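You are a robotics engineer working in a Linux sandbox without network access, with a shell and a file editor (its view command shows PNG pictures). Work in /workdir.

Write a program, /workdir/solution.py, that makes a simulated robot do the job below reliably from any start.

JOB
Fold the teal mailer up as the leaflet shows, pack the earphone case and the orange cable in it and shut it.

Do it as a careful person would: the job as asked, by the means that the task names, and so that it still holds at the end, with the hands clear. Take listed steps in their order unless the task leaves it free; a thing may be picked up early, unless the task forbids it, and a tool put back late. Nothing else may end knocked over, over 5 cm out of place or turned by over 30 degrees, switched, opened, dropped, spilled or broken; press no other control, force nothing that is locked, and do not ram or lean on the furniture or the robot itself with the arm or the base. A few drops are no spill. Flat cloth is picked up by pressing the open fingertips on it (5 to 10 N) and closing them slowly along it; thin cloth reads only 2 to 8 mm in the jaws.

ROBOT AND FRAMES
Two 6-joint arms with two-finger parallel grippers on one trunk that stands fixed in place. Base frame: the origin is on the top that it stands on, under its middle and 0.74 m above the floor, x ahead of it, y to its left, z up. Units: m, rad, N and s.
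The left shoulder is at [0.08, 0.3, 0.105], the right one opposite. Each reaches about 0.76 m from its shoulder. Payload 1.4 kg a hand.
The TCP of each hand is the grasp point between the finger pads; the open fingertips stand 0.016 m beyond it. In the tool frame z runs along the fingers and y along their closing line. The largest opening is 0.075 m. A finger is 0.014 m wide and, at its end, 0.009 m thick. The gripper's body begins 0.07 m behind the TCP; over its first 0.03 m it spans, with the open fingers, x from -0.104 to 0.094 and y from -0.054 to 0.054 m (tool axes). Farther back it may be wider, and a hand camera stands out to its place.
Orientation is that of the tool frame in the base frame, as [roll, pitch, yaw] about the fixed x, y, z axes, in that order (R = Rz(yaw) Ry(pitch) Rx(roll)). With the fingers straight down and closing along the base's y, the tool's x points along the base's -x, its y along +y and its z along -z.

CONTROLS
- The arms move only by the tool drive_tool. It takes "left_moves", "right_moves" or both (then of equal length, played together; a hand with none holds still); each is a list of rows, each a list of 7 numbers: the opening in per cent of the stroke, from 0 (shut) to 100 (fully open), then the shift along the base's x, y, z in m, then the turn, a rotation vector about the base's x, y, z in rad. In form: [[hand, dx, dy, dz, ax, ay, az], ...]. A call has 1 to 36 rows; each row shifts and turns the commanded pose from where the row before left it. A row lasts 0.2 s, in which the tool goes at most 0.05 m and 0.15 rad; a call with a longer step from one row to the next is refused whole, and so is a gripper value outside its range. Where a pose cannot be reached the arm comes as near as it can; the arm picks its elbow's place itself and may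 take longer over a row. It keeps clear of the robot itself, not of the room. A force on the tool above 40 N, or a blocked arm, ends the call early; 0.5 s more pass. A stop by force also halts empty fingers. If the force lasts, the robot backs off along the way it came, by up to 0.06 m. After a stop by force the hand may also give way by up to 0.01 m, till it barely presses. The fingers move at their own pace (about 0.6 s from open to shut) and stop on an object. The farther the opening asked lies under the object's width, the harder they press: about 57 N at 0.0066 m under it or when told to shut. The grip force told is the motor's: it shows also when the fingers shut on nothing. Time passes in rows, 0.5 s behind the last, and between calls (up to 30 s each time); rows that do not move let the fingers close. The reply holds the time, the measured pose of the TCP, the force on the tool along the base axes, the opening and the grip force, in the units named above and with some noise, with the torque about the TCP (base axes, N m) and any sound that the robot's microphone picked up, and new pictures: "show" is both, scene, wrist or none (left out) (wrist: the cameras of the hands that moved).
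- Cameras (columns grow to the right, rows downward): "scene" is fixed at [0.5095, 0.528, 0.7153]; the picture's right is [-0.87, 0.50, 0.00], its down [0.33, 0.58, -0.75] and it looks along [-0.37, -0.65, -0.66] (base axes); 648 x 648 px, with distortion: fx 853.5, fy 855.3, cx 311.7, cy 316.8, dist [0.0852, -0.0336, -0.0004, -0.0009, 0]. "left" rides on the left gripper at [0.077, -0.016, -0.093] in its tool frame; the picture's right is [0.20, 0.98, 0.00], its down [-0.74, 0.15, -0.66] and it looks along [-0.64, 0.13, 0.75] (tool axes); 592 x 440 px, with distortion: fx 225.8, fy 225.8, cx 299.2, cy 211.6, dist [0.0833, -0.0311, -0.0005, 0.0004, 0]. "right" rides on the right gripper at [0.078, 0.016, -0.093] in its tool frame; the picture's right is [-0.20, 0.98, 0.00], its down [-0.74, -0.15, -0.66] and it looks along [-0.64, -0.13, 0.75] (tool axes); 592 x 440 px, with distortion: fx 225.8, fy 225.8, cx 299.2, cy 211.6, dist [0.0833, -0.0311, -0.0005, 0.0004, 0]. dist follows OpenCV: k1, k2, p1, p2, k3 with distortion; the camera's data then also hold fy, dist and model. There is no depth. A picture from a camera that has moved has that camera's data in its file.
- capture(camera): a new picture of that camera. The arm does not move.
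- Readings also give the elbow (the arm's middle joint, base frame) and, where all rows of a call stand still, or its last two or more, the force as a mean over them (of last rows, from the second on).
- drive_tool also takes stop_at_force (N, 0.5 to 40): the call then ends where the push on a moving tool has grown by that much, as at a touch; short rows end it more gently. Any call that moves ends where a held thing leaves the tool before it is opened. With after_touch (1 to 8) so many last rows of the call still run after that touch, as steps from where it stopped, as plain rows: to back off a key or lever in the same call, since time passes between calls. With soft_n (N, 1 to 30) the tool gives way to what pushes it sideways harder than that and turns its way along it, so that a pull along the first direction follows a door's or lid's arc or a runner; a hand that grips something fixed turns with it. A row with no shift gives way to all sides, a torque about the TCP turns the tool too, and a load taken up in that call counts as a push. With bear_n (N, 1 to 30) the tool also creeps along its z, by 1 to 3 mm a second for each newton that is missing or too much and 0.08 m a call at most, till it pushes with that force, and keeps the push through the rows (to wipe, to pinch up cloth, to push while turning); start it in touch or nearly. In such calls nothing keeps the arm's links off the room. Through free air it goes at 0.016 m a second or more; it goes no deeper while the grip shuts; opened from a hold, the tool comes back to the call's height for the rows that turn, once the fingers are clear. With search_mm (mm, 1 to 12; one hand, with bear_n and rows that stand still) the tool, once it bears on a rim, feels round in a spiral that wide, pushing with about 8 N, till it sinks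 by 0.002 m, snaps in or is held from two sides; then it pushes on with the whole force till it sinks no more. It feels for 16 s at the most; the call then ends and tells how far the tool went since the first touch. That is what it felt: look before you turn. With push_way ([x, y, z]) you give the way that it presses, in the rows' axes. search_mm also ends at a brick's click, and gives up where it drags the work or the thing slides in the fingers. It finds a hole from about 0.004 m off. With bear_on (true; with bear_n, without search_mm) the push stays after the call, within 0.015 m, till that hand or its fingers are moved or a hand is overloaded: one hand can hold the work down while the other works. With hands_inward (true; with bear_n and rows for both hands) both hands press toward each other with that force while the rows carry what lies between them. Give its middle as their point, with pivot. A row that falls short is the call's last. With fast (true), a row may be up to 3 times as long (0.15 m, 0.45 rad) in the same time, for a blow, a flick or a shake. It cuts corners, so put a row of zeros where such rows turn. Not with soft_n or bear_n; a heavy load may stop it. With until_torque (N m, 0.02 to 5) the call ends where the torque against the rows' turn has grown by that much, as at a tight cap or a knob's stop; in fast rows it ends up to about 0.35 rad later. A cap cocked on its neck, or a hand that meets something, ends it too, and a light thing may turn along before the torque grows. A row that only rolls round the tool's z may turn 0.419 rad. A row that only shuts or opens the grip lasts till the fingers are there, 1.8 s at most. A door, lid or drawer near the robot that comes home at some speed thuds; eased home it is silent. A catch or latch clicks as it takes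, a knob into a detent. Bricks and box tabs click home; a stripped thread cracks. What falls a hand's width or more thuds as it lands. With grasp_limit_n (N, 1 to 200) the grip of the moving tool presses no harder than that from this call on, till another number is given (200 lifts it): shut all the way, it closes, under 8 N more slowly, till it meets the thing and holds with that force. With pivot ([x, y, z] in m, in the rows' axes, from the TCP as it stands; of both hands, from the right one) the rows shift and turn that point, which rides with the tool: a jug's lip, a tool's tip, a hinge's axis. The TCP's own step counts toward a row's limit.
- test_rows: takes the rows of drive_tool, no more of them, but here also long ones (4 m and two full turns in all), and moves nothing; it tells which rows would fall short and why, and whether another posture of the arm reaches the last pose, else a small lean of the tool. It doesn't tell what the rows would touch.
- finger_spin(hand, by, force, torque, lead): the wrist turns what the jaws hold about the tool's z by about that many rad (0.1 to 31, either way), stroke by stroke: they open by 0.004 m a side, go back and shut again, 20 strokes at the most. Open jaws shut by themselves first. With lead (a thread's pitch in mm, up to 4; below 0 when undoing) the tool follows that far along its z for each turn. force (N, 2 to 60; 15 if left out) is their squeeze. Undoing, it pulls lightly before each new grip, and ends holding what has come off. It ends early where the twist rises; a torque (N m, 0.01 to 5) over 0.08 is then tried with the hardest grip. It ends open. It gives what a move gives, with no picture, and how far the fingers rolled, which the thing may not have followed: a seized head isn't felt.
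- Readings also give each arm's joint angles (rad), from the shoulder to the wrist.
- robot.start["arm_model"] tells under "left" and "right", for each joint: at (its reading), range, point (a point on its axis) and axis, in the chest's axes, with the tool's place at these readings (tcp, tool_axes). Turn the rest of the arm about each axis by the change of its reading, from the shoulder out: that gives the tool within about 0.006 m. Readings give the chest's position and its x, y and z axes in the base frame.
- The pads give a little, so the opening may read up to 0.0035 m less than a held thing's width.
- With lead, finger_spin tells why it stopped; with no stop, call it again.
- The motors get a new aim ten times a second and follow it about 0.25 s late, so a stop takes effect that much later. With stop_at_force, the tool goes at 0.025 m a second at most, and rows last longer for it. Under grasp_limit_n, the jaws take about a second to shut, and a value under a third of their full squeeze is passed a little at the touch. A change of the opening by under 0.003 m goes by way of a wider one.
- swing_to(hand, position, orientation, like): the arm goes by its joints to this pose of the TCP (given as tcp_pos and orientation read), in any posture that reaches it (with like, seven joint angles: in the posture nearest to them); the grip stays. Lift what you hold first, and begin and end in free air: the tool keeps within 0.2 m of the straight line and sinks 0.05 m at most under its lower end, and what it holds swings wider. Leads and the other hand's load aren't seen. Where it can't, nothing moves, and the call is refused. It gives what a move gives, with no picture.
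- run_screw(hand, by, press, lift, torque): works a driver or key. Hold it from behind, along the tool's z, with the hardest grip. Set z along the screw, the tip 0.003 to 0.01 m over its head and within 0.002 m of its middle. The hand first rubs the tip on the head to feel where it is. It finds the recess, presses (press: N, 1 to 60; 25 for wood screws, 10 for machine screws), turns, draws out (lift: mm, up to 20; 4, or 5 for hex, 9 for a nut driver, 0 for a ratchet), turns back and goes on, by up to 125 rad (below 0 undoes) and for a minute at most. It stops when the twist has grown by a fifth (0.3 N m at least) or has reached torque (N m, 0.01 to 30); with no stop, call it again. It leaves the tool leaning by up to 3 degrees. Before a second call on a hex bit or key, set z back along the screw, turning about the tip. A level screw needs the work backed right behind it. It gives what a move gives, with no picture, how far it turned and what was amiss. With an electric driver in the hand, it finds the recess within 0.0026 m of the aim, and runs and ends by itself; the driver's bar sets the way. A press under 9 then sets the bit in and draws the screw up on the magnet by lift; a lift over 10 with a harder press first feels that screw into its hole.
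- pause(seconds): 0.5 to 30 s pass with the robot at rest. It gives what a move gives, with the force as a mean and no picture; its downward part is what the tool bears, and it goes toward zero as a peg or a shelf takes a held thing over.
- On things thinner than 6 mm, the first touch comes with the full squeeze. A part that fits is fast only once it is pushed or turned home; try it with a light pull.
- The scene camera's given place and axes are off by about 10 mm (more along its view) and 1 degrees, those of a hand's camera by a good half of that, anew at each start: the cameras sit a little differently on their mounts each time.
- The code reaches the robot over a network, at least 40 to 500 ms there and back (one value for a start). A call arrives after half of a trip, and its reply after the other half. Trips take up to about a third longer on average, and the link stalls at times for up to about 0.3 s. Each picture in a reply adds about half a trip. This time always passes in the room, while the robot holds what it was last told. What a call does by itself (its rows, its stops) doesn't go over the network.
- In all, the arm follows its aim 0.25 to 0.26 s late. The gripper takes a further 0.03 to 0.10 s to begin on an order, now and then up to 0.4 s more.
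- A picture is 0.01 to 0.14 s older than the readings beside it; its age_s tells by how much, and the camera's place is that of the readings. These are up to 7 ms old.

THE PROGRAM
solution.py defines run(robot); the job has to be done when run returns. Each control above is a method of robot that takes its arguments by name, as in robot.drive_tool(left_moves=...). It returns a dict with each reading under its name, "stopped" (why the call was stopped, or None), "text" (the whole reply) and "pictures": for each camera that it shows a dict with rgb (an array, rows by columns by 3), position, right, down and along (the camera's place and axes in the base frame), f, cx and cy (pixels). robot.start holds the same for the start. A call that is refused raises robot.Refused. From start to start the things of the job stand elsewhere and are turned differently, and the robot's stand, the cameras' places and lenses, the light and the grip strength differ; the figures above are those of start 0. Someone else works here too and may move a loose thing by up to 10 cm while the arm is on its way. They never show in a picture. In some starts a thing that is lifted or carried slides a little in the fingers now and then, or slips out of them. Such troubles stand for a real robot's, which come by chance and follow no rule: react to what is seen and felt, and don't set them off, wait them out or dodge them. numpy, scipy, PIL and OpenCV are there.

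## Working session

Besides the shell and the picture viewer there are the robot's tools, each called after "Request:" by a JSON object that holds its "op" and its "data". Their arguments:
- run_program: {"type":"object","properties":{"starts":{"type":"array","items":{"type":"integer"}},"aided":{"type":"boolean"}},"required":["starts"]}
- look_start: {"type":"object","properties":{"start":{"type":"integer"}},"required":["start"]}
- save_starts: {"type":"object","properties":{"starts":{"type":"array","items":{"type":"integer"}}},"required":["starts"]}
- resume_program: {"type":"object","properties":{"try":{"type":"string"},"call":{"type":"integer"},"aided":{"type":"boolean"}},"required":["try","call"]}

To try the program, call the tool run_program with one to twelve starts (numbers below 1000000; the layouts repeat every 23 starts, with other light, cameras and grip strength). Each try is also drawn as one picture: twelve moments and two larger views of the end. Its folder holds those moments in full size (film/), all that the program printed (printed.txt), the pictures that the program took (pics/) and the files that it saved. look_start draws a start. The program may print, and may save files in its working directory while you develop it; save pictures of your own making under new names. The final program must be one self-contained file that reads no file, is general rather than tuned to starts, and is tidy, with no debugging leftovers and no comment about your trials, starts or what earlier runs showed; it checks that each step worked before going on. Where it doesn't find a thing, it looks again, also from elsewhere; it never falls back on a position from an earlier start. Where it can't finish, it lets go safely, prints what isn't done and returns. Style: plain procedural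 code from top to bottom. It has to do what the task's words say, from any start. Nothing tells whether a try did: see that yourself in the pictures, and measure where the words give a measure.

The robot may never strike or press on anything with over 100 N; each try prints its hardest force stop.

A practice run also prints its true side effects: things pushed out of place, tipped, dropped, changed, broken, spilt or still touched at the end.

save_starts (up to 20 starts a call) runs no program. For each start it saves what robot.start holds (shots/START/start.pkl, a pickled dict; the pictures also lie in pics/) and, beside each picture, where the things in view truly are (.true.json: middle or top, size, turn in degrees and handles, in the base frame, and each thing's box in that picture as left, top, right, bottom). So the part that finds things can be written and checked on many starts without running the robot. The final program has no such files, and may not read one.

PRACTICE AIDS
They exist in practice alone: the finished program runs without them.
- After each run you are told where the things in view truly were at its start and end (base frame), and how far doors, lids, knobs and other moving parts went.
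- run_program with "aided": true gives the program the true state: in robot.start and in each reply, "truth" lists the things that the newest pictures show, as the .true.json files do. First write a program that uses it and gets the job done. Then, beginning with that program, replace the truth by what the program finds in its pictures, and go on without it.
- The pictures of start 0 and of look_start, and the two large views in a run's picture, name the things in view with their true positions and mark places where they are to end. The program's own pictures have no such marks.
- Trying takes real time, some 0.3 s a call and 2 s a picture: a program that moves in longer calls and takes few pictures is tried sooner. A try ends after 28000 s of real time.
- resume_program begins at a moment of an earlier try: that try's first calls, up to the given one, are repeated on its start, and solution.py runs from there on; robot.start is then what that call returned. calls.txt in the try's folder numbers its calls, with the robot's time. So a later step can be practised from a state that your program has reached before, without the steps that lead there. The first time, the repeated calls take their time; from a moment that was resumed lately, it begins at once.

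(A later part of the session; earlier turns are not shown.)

```bash
cd /workdir; cat dev/p6.py; echo ------------; cat dev/p7.py; echo -----------; cat dev/m.py; cat dev/mk.sh; cat dev/pr.sh
```

```text
def place():
    drive([{'right':(np.array([0.35,-0.35,0.12]),ori(-10),0),'left':(np.array([0.35,0.3,0.12]),ori(0),0)}])
    both=lambda u,v,z:{'left':T(u,v,z,0),'right':T(u,-v,z,0)}
    way=[both(82,168,25),dict(both(82,168,-3),step=0.008),dict(both(82,132,-3),step=0.01)]
    drive(way); rp('squeeze')
    c0,a0=S['c'],S['a']; way=[]
    for f in (.33,.66,1):
        S['c']=c0+(np.array([0.343,0.032,0])-c0)*f; S['a']=a0*(1-f)
        way.append(both(82,132,-3))
    drive(way,step=0.01); rp('pull')
    drive([both(82,170,-3),both(82,170,40)],step=0.02); rp('off'); frame()

def U(u,v,z,az,tilt,roll):
    return M(-1,u,v,z,az,tilt,az-90+roll,100,37)

def back_wall():
    P=lambda z:T(104,60,z,-30,15)
    drive([{'left':P(25),'right':U(-90,165,70,90,30,0)},{'right':U(-160,155,35,90,62,10)},{'right':U(-168,155,12,90,66,10)}]); rp('ready')
    drive([{'left':P(-19)}],step=0.006); rp('press',['left'])
    drive([{'right':U(-170,105,12,90,66,10)}],step=0.015); rp('under',['right'])
    H=lambda z:M(1,8,60,z,88,54,0)
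    drive([{'left':P(25),'step':0.008},{'left':H(45)}]); rp('release'); hold('left',H,25); rp('hold')

def Q(b,r,v,az,tilt,roll,off,k=0.5,bias=0):
    u,z=arc(-56.5,-1,r,b,off); return {'right':loaded('right',U(u,v,z,az,tilt,roll),wall_force(-1,b,r,k,bias))}

def back_wall2():
    H1=lambda z:M(1,8,60,z,88,54,0); H2=lambda z:M(1,14,112,z,88,54,0)
    drive([Q(20,112,98,90,66,20,6),Q(40,110,95,90,66,38,3),Q(62,108,92,90,66,55,0),Q(85,105,90,90,66,68,-3),Q(105,102,88,90,66,75,-6)],step=0.015); rp('wing')
    drive([Q(85,105,90,90,66,68,-3,0.3),Q(62,108,90,90,66,55,0,0),Q(50,108,88,90,66,48,4,0)],step=0.015); rp('back')
    drive([{'left':H1(4),'step':0.015},{'left':H1(16)},{'left':H2(16)}]); hold('left',H2,25,16); rp('hold')
    drive([Q(62,108,88,90,66,55,0,0.2),Q(85,105,88,90,66,68,-3),Q(105,102,86,90,66,75,-6)],step=0.015); rp('wing')
    drive([Q(122,100,85,90,64,78,-7)],step=0.015); rp('wing')
    drive([Q(138,98,84,90,60,80,-8)],step=0.015); rp('wing')
    drive([Q(152,98,84,90,56,80,-8)],step=0.015); rp('wing')
    drive([Q(122,100,86,90,64,78,-3,0.2),Q(100,102,88,90,66,75,0,0),Q(85,105,90,90,66,68,5,0),Q(76,108,95,92,66,65,12,0),Q(76,108,170,95,66,65,12,0)],step=0.012); rp('out')
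    drive([{'right':U(-20,210,100,92,40,30)},{'left':H2(4),'step':0.015},{'left':H2(25)}]); rp('off')

def front_wall():
    frame(); S['ang']=dict(B=70)
    H=lambda z:M(1,-14,-15,z,100,30,-85)
    def P(f,az,tilt,r,off,k=0.45):
        u,z=arc(56.5,1,r,f,off); return loaded('right',M(-1,u,35,z,az,tilt,0),wall_force(1,f,r,k))
    drive([{'right':M(-1,100,150,70,100,35,0),'left':M(1,30,100,40,92,42,-45)},{'left':M(1,10,40,30,96,33,-80)},{'right':M(-1,138,50,20,88,62,0),'left':H(25)}]); hold('left',H,22); rp('hold'); S['ang']=None
    drive([{'right':M(-1,136,35,-28,88,62,0)},{'right':M(-1,110,35,-28,74,64,0)}],step=0.02); rp('under',['right'])
    drive([{'right':P(*a)} for a in ((0,74,64,54,22),(30,75,64,52,13),(60,75,62,50,9),(90,72,58,50,9))],step=0.012); rp('fold 90')
    drive([{'right':P(*a)} for a in ((115,72,54,48,9),(135,75,50,48,8),(155,77,48,48,7))],step=0.012); rp('fold',['right'])
    drive([{'right':P(f,80,47,r,off,0)} for f,r,off in ((135,48,10),(110,48,12),(80,48,14),(72,90,14))],step=0.015); rp('back')



def G(s,z=22,g=0,u=57.5,v=45,tilt=37):
    return M(s,u,v,z,82,tilt,-90,g)

def pinch_front(s):
    h=hand(s)
    drive([{h:G(s,85,100,64)},{h:G(s,22,100,61),'step':0.02},{h:G(s,22,45,60),'n':2}]+[{h:G(s,22,g)} for g in (36,28,21,15,10,5,0,0)]); rp('pinch',[h])

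def unpinch(s):
    h=hand(s)
    drive([{h:G(s,22,g,58)} for g in (10,20,30,40)]+[{h:G(s,90,40,66)}])

def front_ear(s):
    h=hand(s)
    V=lambda u,v,z:M(s,u,v,z,90,39,-90)
    def P(f,rho=40,r=22,off=9,k=0.16):
        p,n=on('EFl',dict(F=86,EFl=f),56.5+r,90+rho,off)
        return push(s,V(*p),n*spring(k,f,rho))
    drive([{h:V(50,140,85)},{h:V(88,132,80)},{h:V(88,130,22)}]); rp('ready',[h])
    drive([P(0,off=12),P(30),P(60),P(90)],step=0.012); rp('ear',[h])
    drive([P(115),P(140)],step=0.012); rp('ear',[h])
    drive([P(165)],step=0.012); rp('ear',[h])
    drive([P(140,k=0),P(110,k=0),P(80,k=0,off=14),{h:V(20,130,85)}],step=0.02); rp('out',[h])


def Lg(s,B,L,g=0,v=70,r=102,off=0):
    p,n=on('L',dict(B=B,L=L),-56.5-r,v,off); up=np.cross(n,[0,1,0])*1.0
    up*=np.sign(up[2]); t=np.radians(58)
    return D(s,p,-(np.sin(t)*np.array([0,1,0])+np.cos(t)*up),-up,g)

def grip_lid(s,B,L=0):
    h=hand(s)
    drive([{h:Lg(s,B,L,100,150,135,-4)},{h:Lg(s,B,L,100,off=-4),'step':0.02},{h:Lg(s,B,L,45,off=-4),'n':2}]+[{h:Lg(s,B,L,g,off=-4)} for g in (36,28,21,15,10,5,0,0)]); rp('grip',[h])

def ungrip_lid(s,B,L=0):
    h=hand(s)
    drive([{h:Lg(s,B,L),'step':0.012}]+[{h:Lg(s,B,L,g)} for g in (15,30,60)]+[{h:Lg(s,B,L,60,150,135)}]); rp('ungrip',[h])

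def back_ear(s,B=88):
    h=hand(s)
    def P(f,r=24,rho=36,off=8,k=0.12):
        p,n=on('EBl',dict(B=B,EBl=f),-56.5-r,90+rho,off)
        return push(s,M(s,*p,90,55,-10),n*spring(k,f,rho))
    drive([{h:M(s,-40,195,70,90,50,-35)},{h:M(s,-88,175,28,90,55,-10)},{h:M(s,-88,132,24,90,55,-10)}]); rp('ready',[h])
    drive([P(0,off=18),P(30,off=12),P(60),P(90),P(115),P(140),P(152)],step=0.012); rp('ear')
    drive([P(140,k=0),{h:M(s,-24,78,78,90,55,-10)},{h:M(s,-10,150,90,90,52,-10)}],step=0.02); rp('out')

def under_chain(s,P,F):
    h,k=hand(s),hand(-s)
    U=lambda v,z:M(s,12,v,z,90,58,0)
    drive([{h:U(245,50)},{h:U(245,15),k:rolled(-s,P,10),'step':0.012,'n':8}]); rp('rolled')
    drive([{h:U(200,15)}],step=0.012); rp('under')
    drive([{k:P,'n':5},push(-s,P,F)],step=0.008); rp('down')

def one_finger(s,o,b,tilt,rho=42,off=8,F=0,g=0):
    p,n=on('Il',dict(Ol=o,Cl=b*.6,Il=b*.4),12,163.2+rho,off)
    return push(s,M(s,*p,90,tilt,0,g,-g*0.375),n*F)

def two_fingers(s,c,i,F,r=26,rho=42):
    a=dict(Ol=90,Cl=c,Il=i)
    p,n=on('Il',a,12,163.2+rho,4.5); q,m=on('Ol',a,12,93.3+r,4.5)
    d=q-p; tilt=np.degrees(np.arctan2(-d[2],d[1])); w=np.linalg.norm(d)-9
    return push(s,M(s,*(p+q)/2,90,tilt,0,np.clip(w/0.75,0,100)),F)

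def side_wall(s):
    h=hand(s)
    drive([one_finger(s,25,6,58,off=16),one_finger(s,45,8,58,off=10,F=1),one_finger(s,70,10,60,F=1.5)],step=0.012); rp('raise')
    drive([dict(one_finger(s,75,10,60,F=1.5,g=100),n=4),one_finger(s,90,14,60,F=2,g=100)],step=0.012); rp('open')
    drive([dict(two_fingers(s,40,15,(0,-4,-2)),n=4)],step=0.012); rp('curl')
    drive([dict(two_fingers(s,70,20,(0,-4,-4)),n=4)],step=0.012); rp('roll')
    drive([dict(two_fingers(s,90,40,(0,-4,-5)),n=4)],step=0.012); rp('roll')
    drive([dict(two_fingers(s,92,68,(0,-4,-4)),n=4)],step=0.012); rp('roll')
    drive([dict(two_fingers(s,90,90,(0,-3,-3)),n=4)],step=0.012); rp('roll')
    drive([dict(push(s,M(s,12,90,24,90,0,0,0),(0,-2,-3)),n=4)],step=0.012); rp('shut')

def E(s,z,w,u=0,v=76,tilt=56):
    return M(s,u,v,z,86,tilt,-90,w/0.75)

def press_ears(s,D=14):
    h=hand(s)
    drive([{h:E(s,95,58,-4)},{h:E(s,66,58,-4),'step':0.012}]); rp('over',[h])
    drive([dict(push(s,E(s,61,58,-4),(0,0,-5)),n=2)]+[dict(push(s,E(s,z,w,u),(0,0,-f)),n=2) for z,w,u,f in ((58,46,-3,7),(55,34,-2,9),(52,22,-1,11),(49,12,0,D))]); rp('pressed',[h])

def vee(s,b,F,rho=37,r=27,u=10,g=None):
    c=min(.68*b,78); a=dict(Ol=90,Cl=c,Il=b-c)
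    p,n=on('Il',a,u,163.2+rho,4.5); q,m=on('Ol',a,u,93.3+r,4.5)
    d=q-p; tilt=np.degrees(np.arctan2(-d[2],d[1])); w=np.linalg.norm(d)-9
    return push(s,M(s,*(p+q)/2,90,min(tilt,(180-b)*.6),0,np.clip(w/0.75,0,100) if g is None else g),F)

def Rl(s,u,v,z,tilt,pitch,w,g=None):
    """the inner pad's tip at (u, v, z), jaws w apart"""
    R=rot('z',S['a'])@rot('x',-s*tilt)@rot('y',pitch)@DOWN
    return A(u,s*v,z,R,w/0.75 if g is None else g,-s*w/2)

def Rv(s,b,c,tilt,pitch,F,o=90,w=None,u=-4,rho=42,gap=0,g=None):
    p,n=on('Il',dict(Ol=o,Cl=c,Il=b-c),u,163.2+rho,0); t=np.radians(tilt); d=94.8+gap-p[1]
    if w is None: w=d/np.cos(t) if tilt>0 else d*np.cos(t)-(65-p[2])*np.sin(t)
    return push(s,Rl(s,*p,tilt,pitch,min(w,75),g),F)

def raise_side(s):
    h=hand(s)
    def f(o,b,tilt,pitch,off,F,w=0):
        p,n=on('Il',dict(Ol=o,Cl=b*.6,Il=b*.4),0,163.2+42,off)
        return push(s,Rl(s,*p,tilt,pitch,w),n*F)
    drive([f(25,6,58,5,16,0),f(45,8,58,10,10,1),f(70,10,60,18,6,1),dict(f(75,10,60,20,5,1,75),n=4),f(90,14,60,22,3,1.5,75)],step=0.012); rp('raise')
    drive([dict(Rv(s,35,25,56,24,(0,-2,-1),w=72),n=2),dict(Rv(s,55,42,48,25,(0,-2,-2),gap=2),n=2),dict(Rv(s,72,55,40,23,(0,-1,-3)),n=2),dict(Rv(s,87,63,33,20,(0,-1,-4)),n=2)],step=0.012); rp('V')

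def roll_in(s):
    drive([dict(Rv(s,108,88,25,14,(0,-1,-4)),n=2),dict(Rv(s,130,100,14,10,(0,-1,-4)),n=2)]); rp('roll')

def latch(s):
    h=hand(s)
    drive([dict(Rv(s,148,100,0,10,(0,0,-4)),n=2),dict(Rv(s,158,100,-13,10,(0,0,-4)),n=3)]); rp('deep',[h])
    P=lambda t,D:push(s,Rl(s,-4,84,24,t,10,18,0),(0,0,-D))
    drive([dict(P(-13,8),n=6)]); rp('shut',[h])
    drive([dict(P(-10,8),n=4)],grasp_limit_n=11); rp('light',[h])
    for D in (16,24):
        drive([P(-10,D)],step=0.006); rp('down',[h])
        if 'click' in S['heard']: break
    drive([P(-10,2)],step=0.012)
    p,R=pose(h)
    drive([{h:(p,R,36),'n':3},{h:(p-R[:,2]*0.06,R,36)}],step=0.015,grasp_limit_n=200); rp('out',[h])

def E(s,z,w,u=0,v=76,tilt=56):
    return M(s,u,v,z,80,tilt,-90,w/0.75)

def press_ears(s,D=12):
    h=hand(s)
    drive([{h:E(s,95,66,-4)},{h:E(s,66,66,-4),'step':0.012}]); rp('over',[h])
    drive([dict(push(s,E(s,61,66,-4),(0,0,-5)),n=2)]+[dict(push(s,E(s,z,w,u),(0,0,-f)),n=2) for z,w,u,f in ((58,54,-3,7),(55,42,-2,9),(52,30,-1,11),(49,18,0,D))]); rp('pressed',[h])
------------

def front_wall():
    frame(); S['ang']=dict(B=72)
    H=lambda z:M(1,-15,-15,z,92,30,-90)
    def P(f,az,tilt,r,off,k=0.45):
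        u,z=arc(56.5,1,r,f,off); return loaded('right',M(-1,u,35,z,az,tilt,0),wall_force(1,f,r,k))
    drive([{'right':M(-1,100,150,70,100,35,0),'left':M(1,30,100,40,92,42,-45)},{'left':M(1,10,40,30,92,33,-82)},{'right':M(-1,138,50,20,88,62,0),'left':H(25)}]); hold('left',H,22); rp('hold'); S['ang']=None
    drive([{'right':M(-1,136,35,-28,88,62,0)},{'right':M(-1,110,35,-28,74,64,0)}],step=0.02); rp('under',['right'])
    drive([{'right':P(*a)} for a in ((0,74,64,54,22),(30,75,64,52,13),(60,75,62,50,9),(90,72,58,50,9))],step=0.012); rp('fold 90')
    drive([{'right':P(*a)} for a in ((115,72,54,48,9),(135,75,50,48,8),(155,77,48,48,7,0.5))],step=0.012); rp('fold',['right']); wait(12); rp('held')
    drive([{'right':P(f,80,47,r,off,0)} for f,r,off in ((135,48,10),(110,48,12),(85,48,14),(80,95,14))],step=0.015); rp('back')
    S['ang']=dict(B=72,F=88)
    drive([{'left':H(4),'step':0.015},{'left':H(40)},{'left':M(1,0,60,85,90,34,-85)},{'left':M(1,0,150,95,90,45,-50),'right':M(-1,20,200,100,95,45,-30)}]); rp('off')

def back_press():
    frame()
    H=lambda z:M(1,-2,122,z,90,54,0)
    def P(b,az,tilt,off,k=0.45,v=60,r=48):
        u,z=arc(-56.5,-1,r,b,off); return {'right':loaded('right',M(-1,u,v,z,az,tilt,-90),wall_force(-1,b,r,k))}
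    drive([{'left':M(1,-2,150,70,90,54,0),'right':M(-1,-85,200,70,125,58,-70)},{'left':H(25),'right':M(-1,-98,165,42,148,62,-90)}]); hold('left',H,24); rp('hold')
    drive([{'right':M(-1,-98,60,42,150,62,-90)}],step=0.025); rp('behind',['right']); S['ang']=None
    drive([P(72,150,62,9,0),P(90,145,56,9,0.1),P(108,140,48,9,0.2),P(125,135,38,8,0.3),P(140,130,30,7),P(155,125,25,6,0.55)],step=0.012); rp('pressed'); wait(12); rp('held')
    drive([P(135,130,32,8,0),P(110,140,48,10,0),P(85,145,56,12,0),{'right':M(-1,-88,60,46,145,58,-90)}],step=0.015); rp('let go')
    drive([{'right':M(-1,-88,170,48,140,58,-90)},{'right':M(-1,-40,210,100,100,45,-50)}],step=0.025)
    drive([{'left':H(4),'step':0.015},{'left':H(30)},{'left':M(1,0,160,95,90,45,-50)}]); rp('off')

def pinch_front(s):
    h=hand(s)
    drive([{h:G(s,85,100,57)},{h:G(s,22,100,57),'step':0.02},{h:G(s,22,45,57),'n':2}]+[{h:G(s,22,g)} for g in (36,28,21,15,10,5,0,0)]); rp('pinch',[h])

def unpinch(s):
    h=hand(s)
    drive([{h:G(s,22,g)} for g in (10,20,30,40)]+[{h:G(s,90,40)}])

def front_ear(s):
    h=hand(s)
    V=lambda u,v,z:M(s,u,v,z,90,39,-90)
    def P(f,rho=40,r=22,off=9,k=0.07):
        p,n=on('EFl',dict(F=89,EFl=f),56.5+r,90+rho,off)
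        return push(s,V(*p),n*spring(k,f,rho))
    drive([{h:V(50,150,90)},{h:V(95,130,85)},{h:V(95,128,22)}]); rp('ready',[h])
    drive([P(-10,off=12),P(25),P(60),P(90),P(115),P(135),P(150)],step=0.012); rp('ear'); wait(2)
    drive([P(130,k=0),P(105,k=0),P(80,k=0,off=14),{h:V(15,130,30)}],step=0.02); rp('out',[h])

def back_ear(s,B=88):
    h=hand(s)
    def P(f,r=18,rho=38,off=8,k=0.07):
        p,n=on('EBl',dict(B=B,EBl=f),-56.5-r,90+rho,off)
        return push(s,M(s,*p,90,55,-10),n*spring(k,f,rho))
    drive([{h:M(s,0,170,45,90,48,-60)},{h:M(s,-40,190,45,90,52,-30)},{h:M(s,-93,175,24,90,55,-10)},{h:M(s,-93,130,20,90,55,-10)}]); rp('ready',[h])
    drive([P(-10,off=14),P(25,off=11),P(60),P(90)],step=0.012); rp('ear')
    drive([P(115),P(135),P(150)],step=0.012); rp('ear'); wait(2)
    drive([P(130,k=0),P(105,k=0),P(80,k=0,off=14),{h:M(s,-10,150,50,90,55,-10)}],step=0.02); rp('out')

def guide_lid(s):
    h=hand(s); P=lambda g,v=70,r=90,off=-5:Lg(s,90,0,g,v,r,off)
    drive([{h:P(100,150,125,4)},{h:P(100,off=4),'step':0.02},{h:P(50,off=-2),'n':3}]+[{h:P(g)} for g in (42,35,28,22,16,11,11)]); rp('guide')

def unguide(s):
    h=hand(s); P=lambda g,v=70,r=90,off=0:Lg(s,90,0,g,v,r,off)
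    drive([{h:P(60),'n':3},{h:P(60,160,135)}]); rp('unguide',[h])

def carry(c,a,poses,n=8,**kw):
    c0,a0=S['c'],S['a']; way=[]
    for f in np.linspace(0,1,n+1)[1:]:
        S['c']=c0+(np.array([*c,0])-c0)*f; S['a']=a0+(a-a0)*f; way.append(poses())
    drive(way,step=0.01,**kw)

PITCH=25
def raise_side(s):
    h=hand(s)
    def f(o,b,tilt,pitch,off,F,w=0):
        p,n=on('Il',dict(Ol=o,Cl=b*.6,Il=b*.4),0,163.2+42,off)
        return push(s,Rl(s,*p,tilt,pitch,w),n*F)
    drive([f(25,6,58,5,16,0),f(45,8,58,10,10,1),f(65,10,60,14,7,1)],step=0.012); rp('raise')
    carry((0.305,0.02*s),15*s,lambda:{**f(65,10,60,14,7,1),hand(-s):G(-s)}); rp('turned'); frame()
    drive([{**push(-s,G(-s),(0,0,-14)),**f(70,10,60,20,6,1)},dict(f(75,10,60,22,5,1,75),n=4),f(90,14,60,24,3,1.5,75)],step=0.012); rp('raise')
    drive([dict(Rv(s,35,25,56,25,(0,-2,-1),w=72),n=2),dict(Rv(s,55,42,48,25,(0,-2,-2),gap=2),n=2),dict(Rv(s,72,55,40,25,(0,-1,-3)),n=2),dict(Rv(s,87,63,33,25,(0,-1,-4)),n=2)],step=0.012); rp('V')

def guide_lid(s):
    h=hand(s); P=lambda g,v=70,r=85,off=-8:Lg(s,90,0,g,v,r,off)
    drive([{h:P(100,150,125,4)},{h:P(100,off=4),'step':0.02},{h:P(50,off=-2),'n':3}]+[{h:P(g)} for g in (42,35,28,22,16,11,11)]); rp('guide')

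def latch(s):
    h=hand(s); U=-8
    V=lambda b,c,t,rho:dict(Rv(s,b,c,t,PITCH,(0,0,-4),u=U,rho=rho),n=2)
    drive([V(108,88,25,40),V(130,100,14,36)]); rp('roll',[h])
    drive([V(148,100,2,33),V(158,100,-8,32)]); rp('deep',[h])
    P=lambda t,D:push(s,Rl(s,U,83,37,t,PITCH,14,0),(0,0,-D))
    drive([dict(P(-8,6),n=6)]); rp('shut',[h])
    drive([dict(P(-8,6),n=4)],grasp_limit_n=11); rp('light',[h])
    for D in (16,24):
        drive([P(-8,D)],step=0.006); rp('down',[h])
        if 'click' in S['heard']: break
    drive([P(-8,2)],step=0.012)
    p,R=pose(h)
    drive([{h:(p,R,50),'n':3},{h:(p+rot('z',S['a'])@[0,0.008*s,0.045],rot(rot('z',S['a'])[:,0],-10*s)@R,50)}],step=0.015,grasp_limit_n=200); rp('out',[h])

def raise_side(s):
    h=hand(s)
    def f(o,b,tilt,pitch,off,F,w=0):
        p,n=on('Il',dict(Ol=o,Cl=b*.6,Il=b*.4),0,163.2+42,off)
        return push(s,Rl(s,*p,tilt,pitch,w),n*F)
    drive([f(25,6,58,5,16,0),f(45,8,58,10,10,1),f(65,10,60,14,7,1)],step=0.012); rp('raise')
    carry((0.297,0.025*s),12*s,lambda:{**f(65,10,60,14,7,1),hand(-s):G(-s)}); rp('turned'); frame()
    drive([{**push(-s,G(-s),(0,0,-14)),**f(70,10,60,20,6,1)},dict(f(75,10,60,22,5,1,75),n=4),f(90,14,60,24,3,1.5,75)],step=0.012); rp('raise')
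    drive([dict(Rv(s,35,25,56,25,(0,-2,-1),w=72),n=2),dict(Rv(s,55,42,48,26,(0,-2,-2),gap=2),n=2),dict(Rv(s,72,55,40,28,(0,-1,-3)),n=2),dict(Rv(s,87,63,33,29,(0,-1,-4)),n=2)],step=0.012); rp('V')

def E(s,z,w,u=0,v=76,tilt=57):
    return M(s,u,v,z,77,tilt,-90,w/0.75)

def press_ears(s,D=8):
    h=hand(s)
    drive([{h:E(s,85,54,0)},{h:E(s,68,54,-2),'step':0.012}]); rp('over',[h])
    drive([dict(push(s,E(s,62,54,-2),(0,0,-4)),n=2)]+[dict(push(s,E(s,z,w,u),(0,0,-f)),n=2) for z,w,u,f in ((59,46,-1,6),(57,38,0,D),(56,32,0,D))]); rp('pressed',[h])

def latch(s):
    h=hand(s); U=-8
    V=lambda b,c,t,pitch,rho,u=U:dict(Rv(s,b,c,t,pitch,(0,0,-4),u=u,rho=rho),n=2)
    drive([V(90,66,15,29,40,-4),V(94,70,0,28,38,-5)]); rp('upright',[h])
    drive([V(110,90,-2,25,36,-6),V(130,100,-4,22,34)]); rp('roll',[h])
    drive([V(148,100,-6,20,32),V(158,100,-8,20,31)]); rp('deep',[h])
    P=lambda t,D:push(s,Rl(s,U,85,37,t,20,14,0),(0,0,-D))
    drive([dict(P(-8,6),n=6)]); rp('shut',[h])
    drive([dict(P(-8,6),n=4)],grasp_limit_n=11); rp('light',[h])
    for D in (16,24):
        drive([P(-8,D)],step=0.006); rp('down',[h])
        if 'click' in S['heard']: break
    drive([P(-8,2)],step=0.012)
    p,R=pose(h)
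    drive([{h:(p,R,50),'n':3},{h:(p+rot('z',S['a'])@[0.01,0.008*s,0.045],rot(rot('z',S['a'])[:,0],-10*s)@R,50)}],step=0.015,grasp_limit_n=200); rp('out',[h])

def E(s,u,z,v=80):
    return M(s,u,v,z,80,60,-100)

def press_ears(s,D=7):
    h=hand(s)
    drive([{h:E(s,-10,90)},{h:E(s,-30,72),'step':0.012}]); rp('over',[h])
    drive([dict(push(s,E(s,-30,62),(0,0,-4)),n=3),dict(push(s,E(s,-20,60),(2,0,-D)),n=3),dict(push(s,E(s,-14,58),(1,0,-D)),n=2)]); rp('pressed',[h])

def latch(s):
    h=hand(s); U=-8
    V=lambda b,c,t,pitch,rho,D,u=U:dict(Rv(s,b,c,t,pitch,(0,0,-D),u=u,rho=rho),n=2)
    drive([V(96,72,24,29,42,5,-4),V(108,88,14,28,40,6,-5)]); rp('upright',[h])
    drive([V(120,95,7,26,38,7,-6),V(134,100,0,23,36,7)]); rp('roll',[h])
    drive([V(148,100,-5,20,34,7),V(158,100,-8,20,33,7)]); rp('deep',[h])
    P=lambda t,D:push(s,Rl(s,U,85,35,t,20,14,0),(0,0,-D))
    drive([dict(P(-8,7),n=6)]); rp('shut',[h])
    drive([dict(P(-8,7),n=4)],grasp_limit_n=11); rp('light',[h])
    for D in (16,24):
        drive([P(-8,D)],step=0.006); rp('down',[h])
        if 'click' in S['heard']: break
    drive([P(-8,2)],step=0.012)
    p,R=pose(h)
    drive([{h:(p,R,50),'n':3},{h:(p+rot('z',S['a'])@[0.01,0.008*s,0.045],rot(rot('z',S['a'])[:,0],-10*s)@R,50)}],step=0.015,grasp_limit_n=200); rp('out',[h])

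def top_press(s,D=18):
    h=hand(s); P=lambda z:Rl(s,0,87,z,-4,20,0)
    drive([{h:P(85),'n':4},{h:P(68),'step':0.01}]); rp('over',[h])
    drive([push(s,P(66),(0,0,-D))],step=0.008); rp('top',[h])
    drive([{h:P(70),'step':0.015},{h:P(85)}]); rp('off',[h])

def latch(s):
    h=hand(s); U=-11
    V=lambda b,c,t,pitch,rho,D,u=U:dict(Rv(s,b,c,t,pitch,(0,0,-D),u=u,rho=rho),n=2)
    drive([V(96,72,24,28,42,5,-6),V(108,88,14,26,40,6,-8)]); rp('upright',[h])
    drive([V(120,95,7,24,38,7,-10),V(134,100,2,22,36,7)]); rp('roll',[h])
    drive([V(148,100,-2,20,34,7),V(158,100,-4,20,33,7)]); rp('deep',[h])
    P=lambda t,D:push(s,Rl(s,U,85,35,t,20,14,0),(0,0,-D))
    drive([dict(P(-4,7),n=6)]); rp('shut',[h])
    drive([dict(P(-4,7),n=4)],grasp_limit_n=11); rp('light',[h])
    for D in (16,24,30):
        drive([P(-4,D)],step=0.006); rp('down',[h])
        if 'click' in S['heard']: break
    drive([P(-4,2)],step=0.012)
    p,R=pose(h)
    drive([{h:(p,R,50),'n':3},{h:(p+rot('z',S['a'])@[0.01,0.008*s,0.045],rot(rot('z',S['a'])[:,0],-10*s)@R,50)}],step=0.015,grasp_limit_n=200); rp('out',[h])

def back_ear(s,B=86):
    h=hand(s)
    def P(f,r=16,rho=38,off=8,k=0.08,B=B):
        p,n=on('EBl',dict(B=B,EBl=f),-56.5-r,90+rho,off)
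        return push(s,M(s,*p,90,55,-10),n*spring(k,f,rho))
    drive([{h:M(s,-30,200,70,90,50,-30)},{h:M(s,-93,175,24,90,55,-10)},{h:M(s,-93,130,18,90,55,-10)}]); rp('ready',[h])
    drive([P(-10,off=14),P(25,off=11),P(60),P(90),P(115),P(140),P(162,B=80)],step=0.012); rp('ear'); wait(9)
    drive([P(140,k=0),P(115,k=0),P(90,k=0,off=14),{h:M(s,-20,160,50,90,55,-10)}],step=0.02); rp('out')

def front_ear(s):
    h=hand(s)
    V=lambda u,v,z:M(s,u,v,z,90,39,-90)
    def P(f,rho=40,r=22,off=9,k=0.07):
        p,n=on('EFl',dict(F=89,EFl=f),56.5+r,90+rho,off)
        return push(s,V(*p),n*spring(k,f,rho))
    drive([{h:M(s,10,165,90,90,48,-50)},{h:V(50,150,90)},{h:V(95,130,85)},{h:V(95,128,22)}]); rp('ready',[h])
    drive([P(-10,off=12),P(25),P(60),P(90),P(115),P(135),P(156)],step=0.012); rp('ear'); wait(6)
    drive([P(135,k=0),P(115,k=0),P(90,k=0,off=14),{h:V(15,130,40)}],step=0.02); rp('out',[h])

def raise_side(s):
    h=hand(s)
    def f(o,b,tilt,pitch,off,F,w=0,rho=42):
        p,n=on('Il',dict(Ol=o,Cl=b*.6,Il=b*.4),0,163.2+rho,off)
        return push(s,Rl(s,*p,tilt,pitch,w),n*F)
    drive([f(25,6,58,5,16,0,rho=34),f(45,8,58,10,10,1,rho=32),f(65,10,60,14,7,1,rho=34)],step=0.012); rp('raise')
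    carry((0.297,0.025*s),12*s,lambda:{**f(65,10,60,14,7,1,rho=34),hand(-s):G(-s)}); rp('turned'); frame()
    drive([{**push(-s,G(-s),(0,0,-14)),**f(70,10,60,20,6,1,rho=37)},dict(f(75,10,60,22,5,1,75,rho=39),n=4),f(90,14,60,24,3,1.5,75)],step=0.012); rp('raise')
    drive([dict(Rv(s,35,25,56,25,(0,-2,-1),w=72),n=2),dict(Rv(s,55,42,48,26,(0,-2,-2),gap=2),n=2),dict(Rv(s,72,55,40,28,(0,-1,-3)),n=2),dict(Rv(s,87,63,33,29,(0,-1,-4)),n=2)],step=0.012); rp('V')

def side(s,first):
    h,k=hand(s),hand(-s)
    carry((0.32,0.018*s),0,lambda:{k:G(-s),h:M(s,0,220,100,95,48,-35)},n=5); rp('shift'); frame()
    under_chain(s,G(-s),(0,0,-14))
    raise_side(s)
    drive([{k:G(-s)}],step=0.012); unpinch(-s); frame()
    if first: press_ears(-s); frame()
    else: drive([{k:G(-s,100,40,40,130)}]); rp('free')
    latch(s)
    if first: drive([{k:E(-s,-14,60),'step':0.015},{k:E(-s,10,95,110)}]); rp('off')
    frame(); top_press(s); frame()
-----------

def run(robot):
    begin(robot); frame(); S['ang']=None
    drive([{'left':G(1,95,100,57,90),'right':M(-1,-20,200,100,90,45,-40)}])
    pinch_front(1); back_ear(-1); front_ear(-1)
    unpinch(1); drive([{'left':G(1,95,0,40,170),'right':M(-1,30,130,95,86,42,-90)},{'left':M(1,0,200,100,90,45,-50),'right':G(-1,95,100,57,90)}]); frame()
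    pinch_front(-1); back_ear(1); front_ear(1)
    drive([{'left':M(1,15,160,90,90,42,-80)}])
    side(1,True)
    drive([{'left':M(1,40,110,90,86,30,-40,100),'right':M(-1,-10,220,100,100,45,-30)},{'left':G(1,90,100,57,70)}])
    pinch_front(1)
    side(-1,False)
    cap('scene')
    save(); quiet()
#!/bin/bash
# R=run:call dev/mk.sh files
cd /workdir; cat dev/lib.py "$@" > solution.py
if [ -n "$R" ]; then python3 - "$R" >> solution.py <<'P'
import sys,glob,pickle,base64
r,c=sys.argv[1].split(':')
d=glob.glob(f'/workdir/runs/{r}*')[0]
print('\nRESUME = %r'%base64.b64encode(pickle.dumps(pickle.load(open(d+'/snaps.pkl','rb'))[int(c)])).decode())
P
fi
python3 -m py_compile solution.py
#!/bin/bash
d=$(ls -d /workdir/runs/${1}* | sort -V | tail -1); echo $d; grep -v '^ *$' $d/printed.txt | cut -c1-${W:-220}
```

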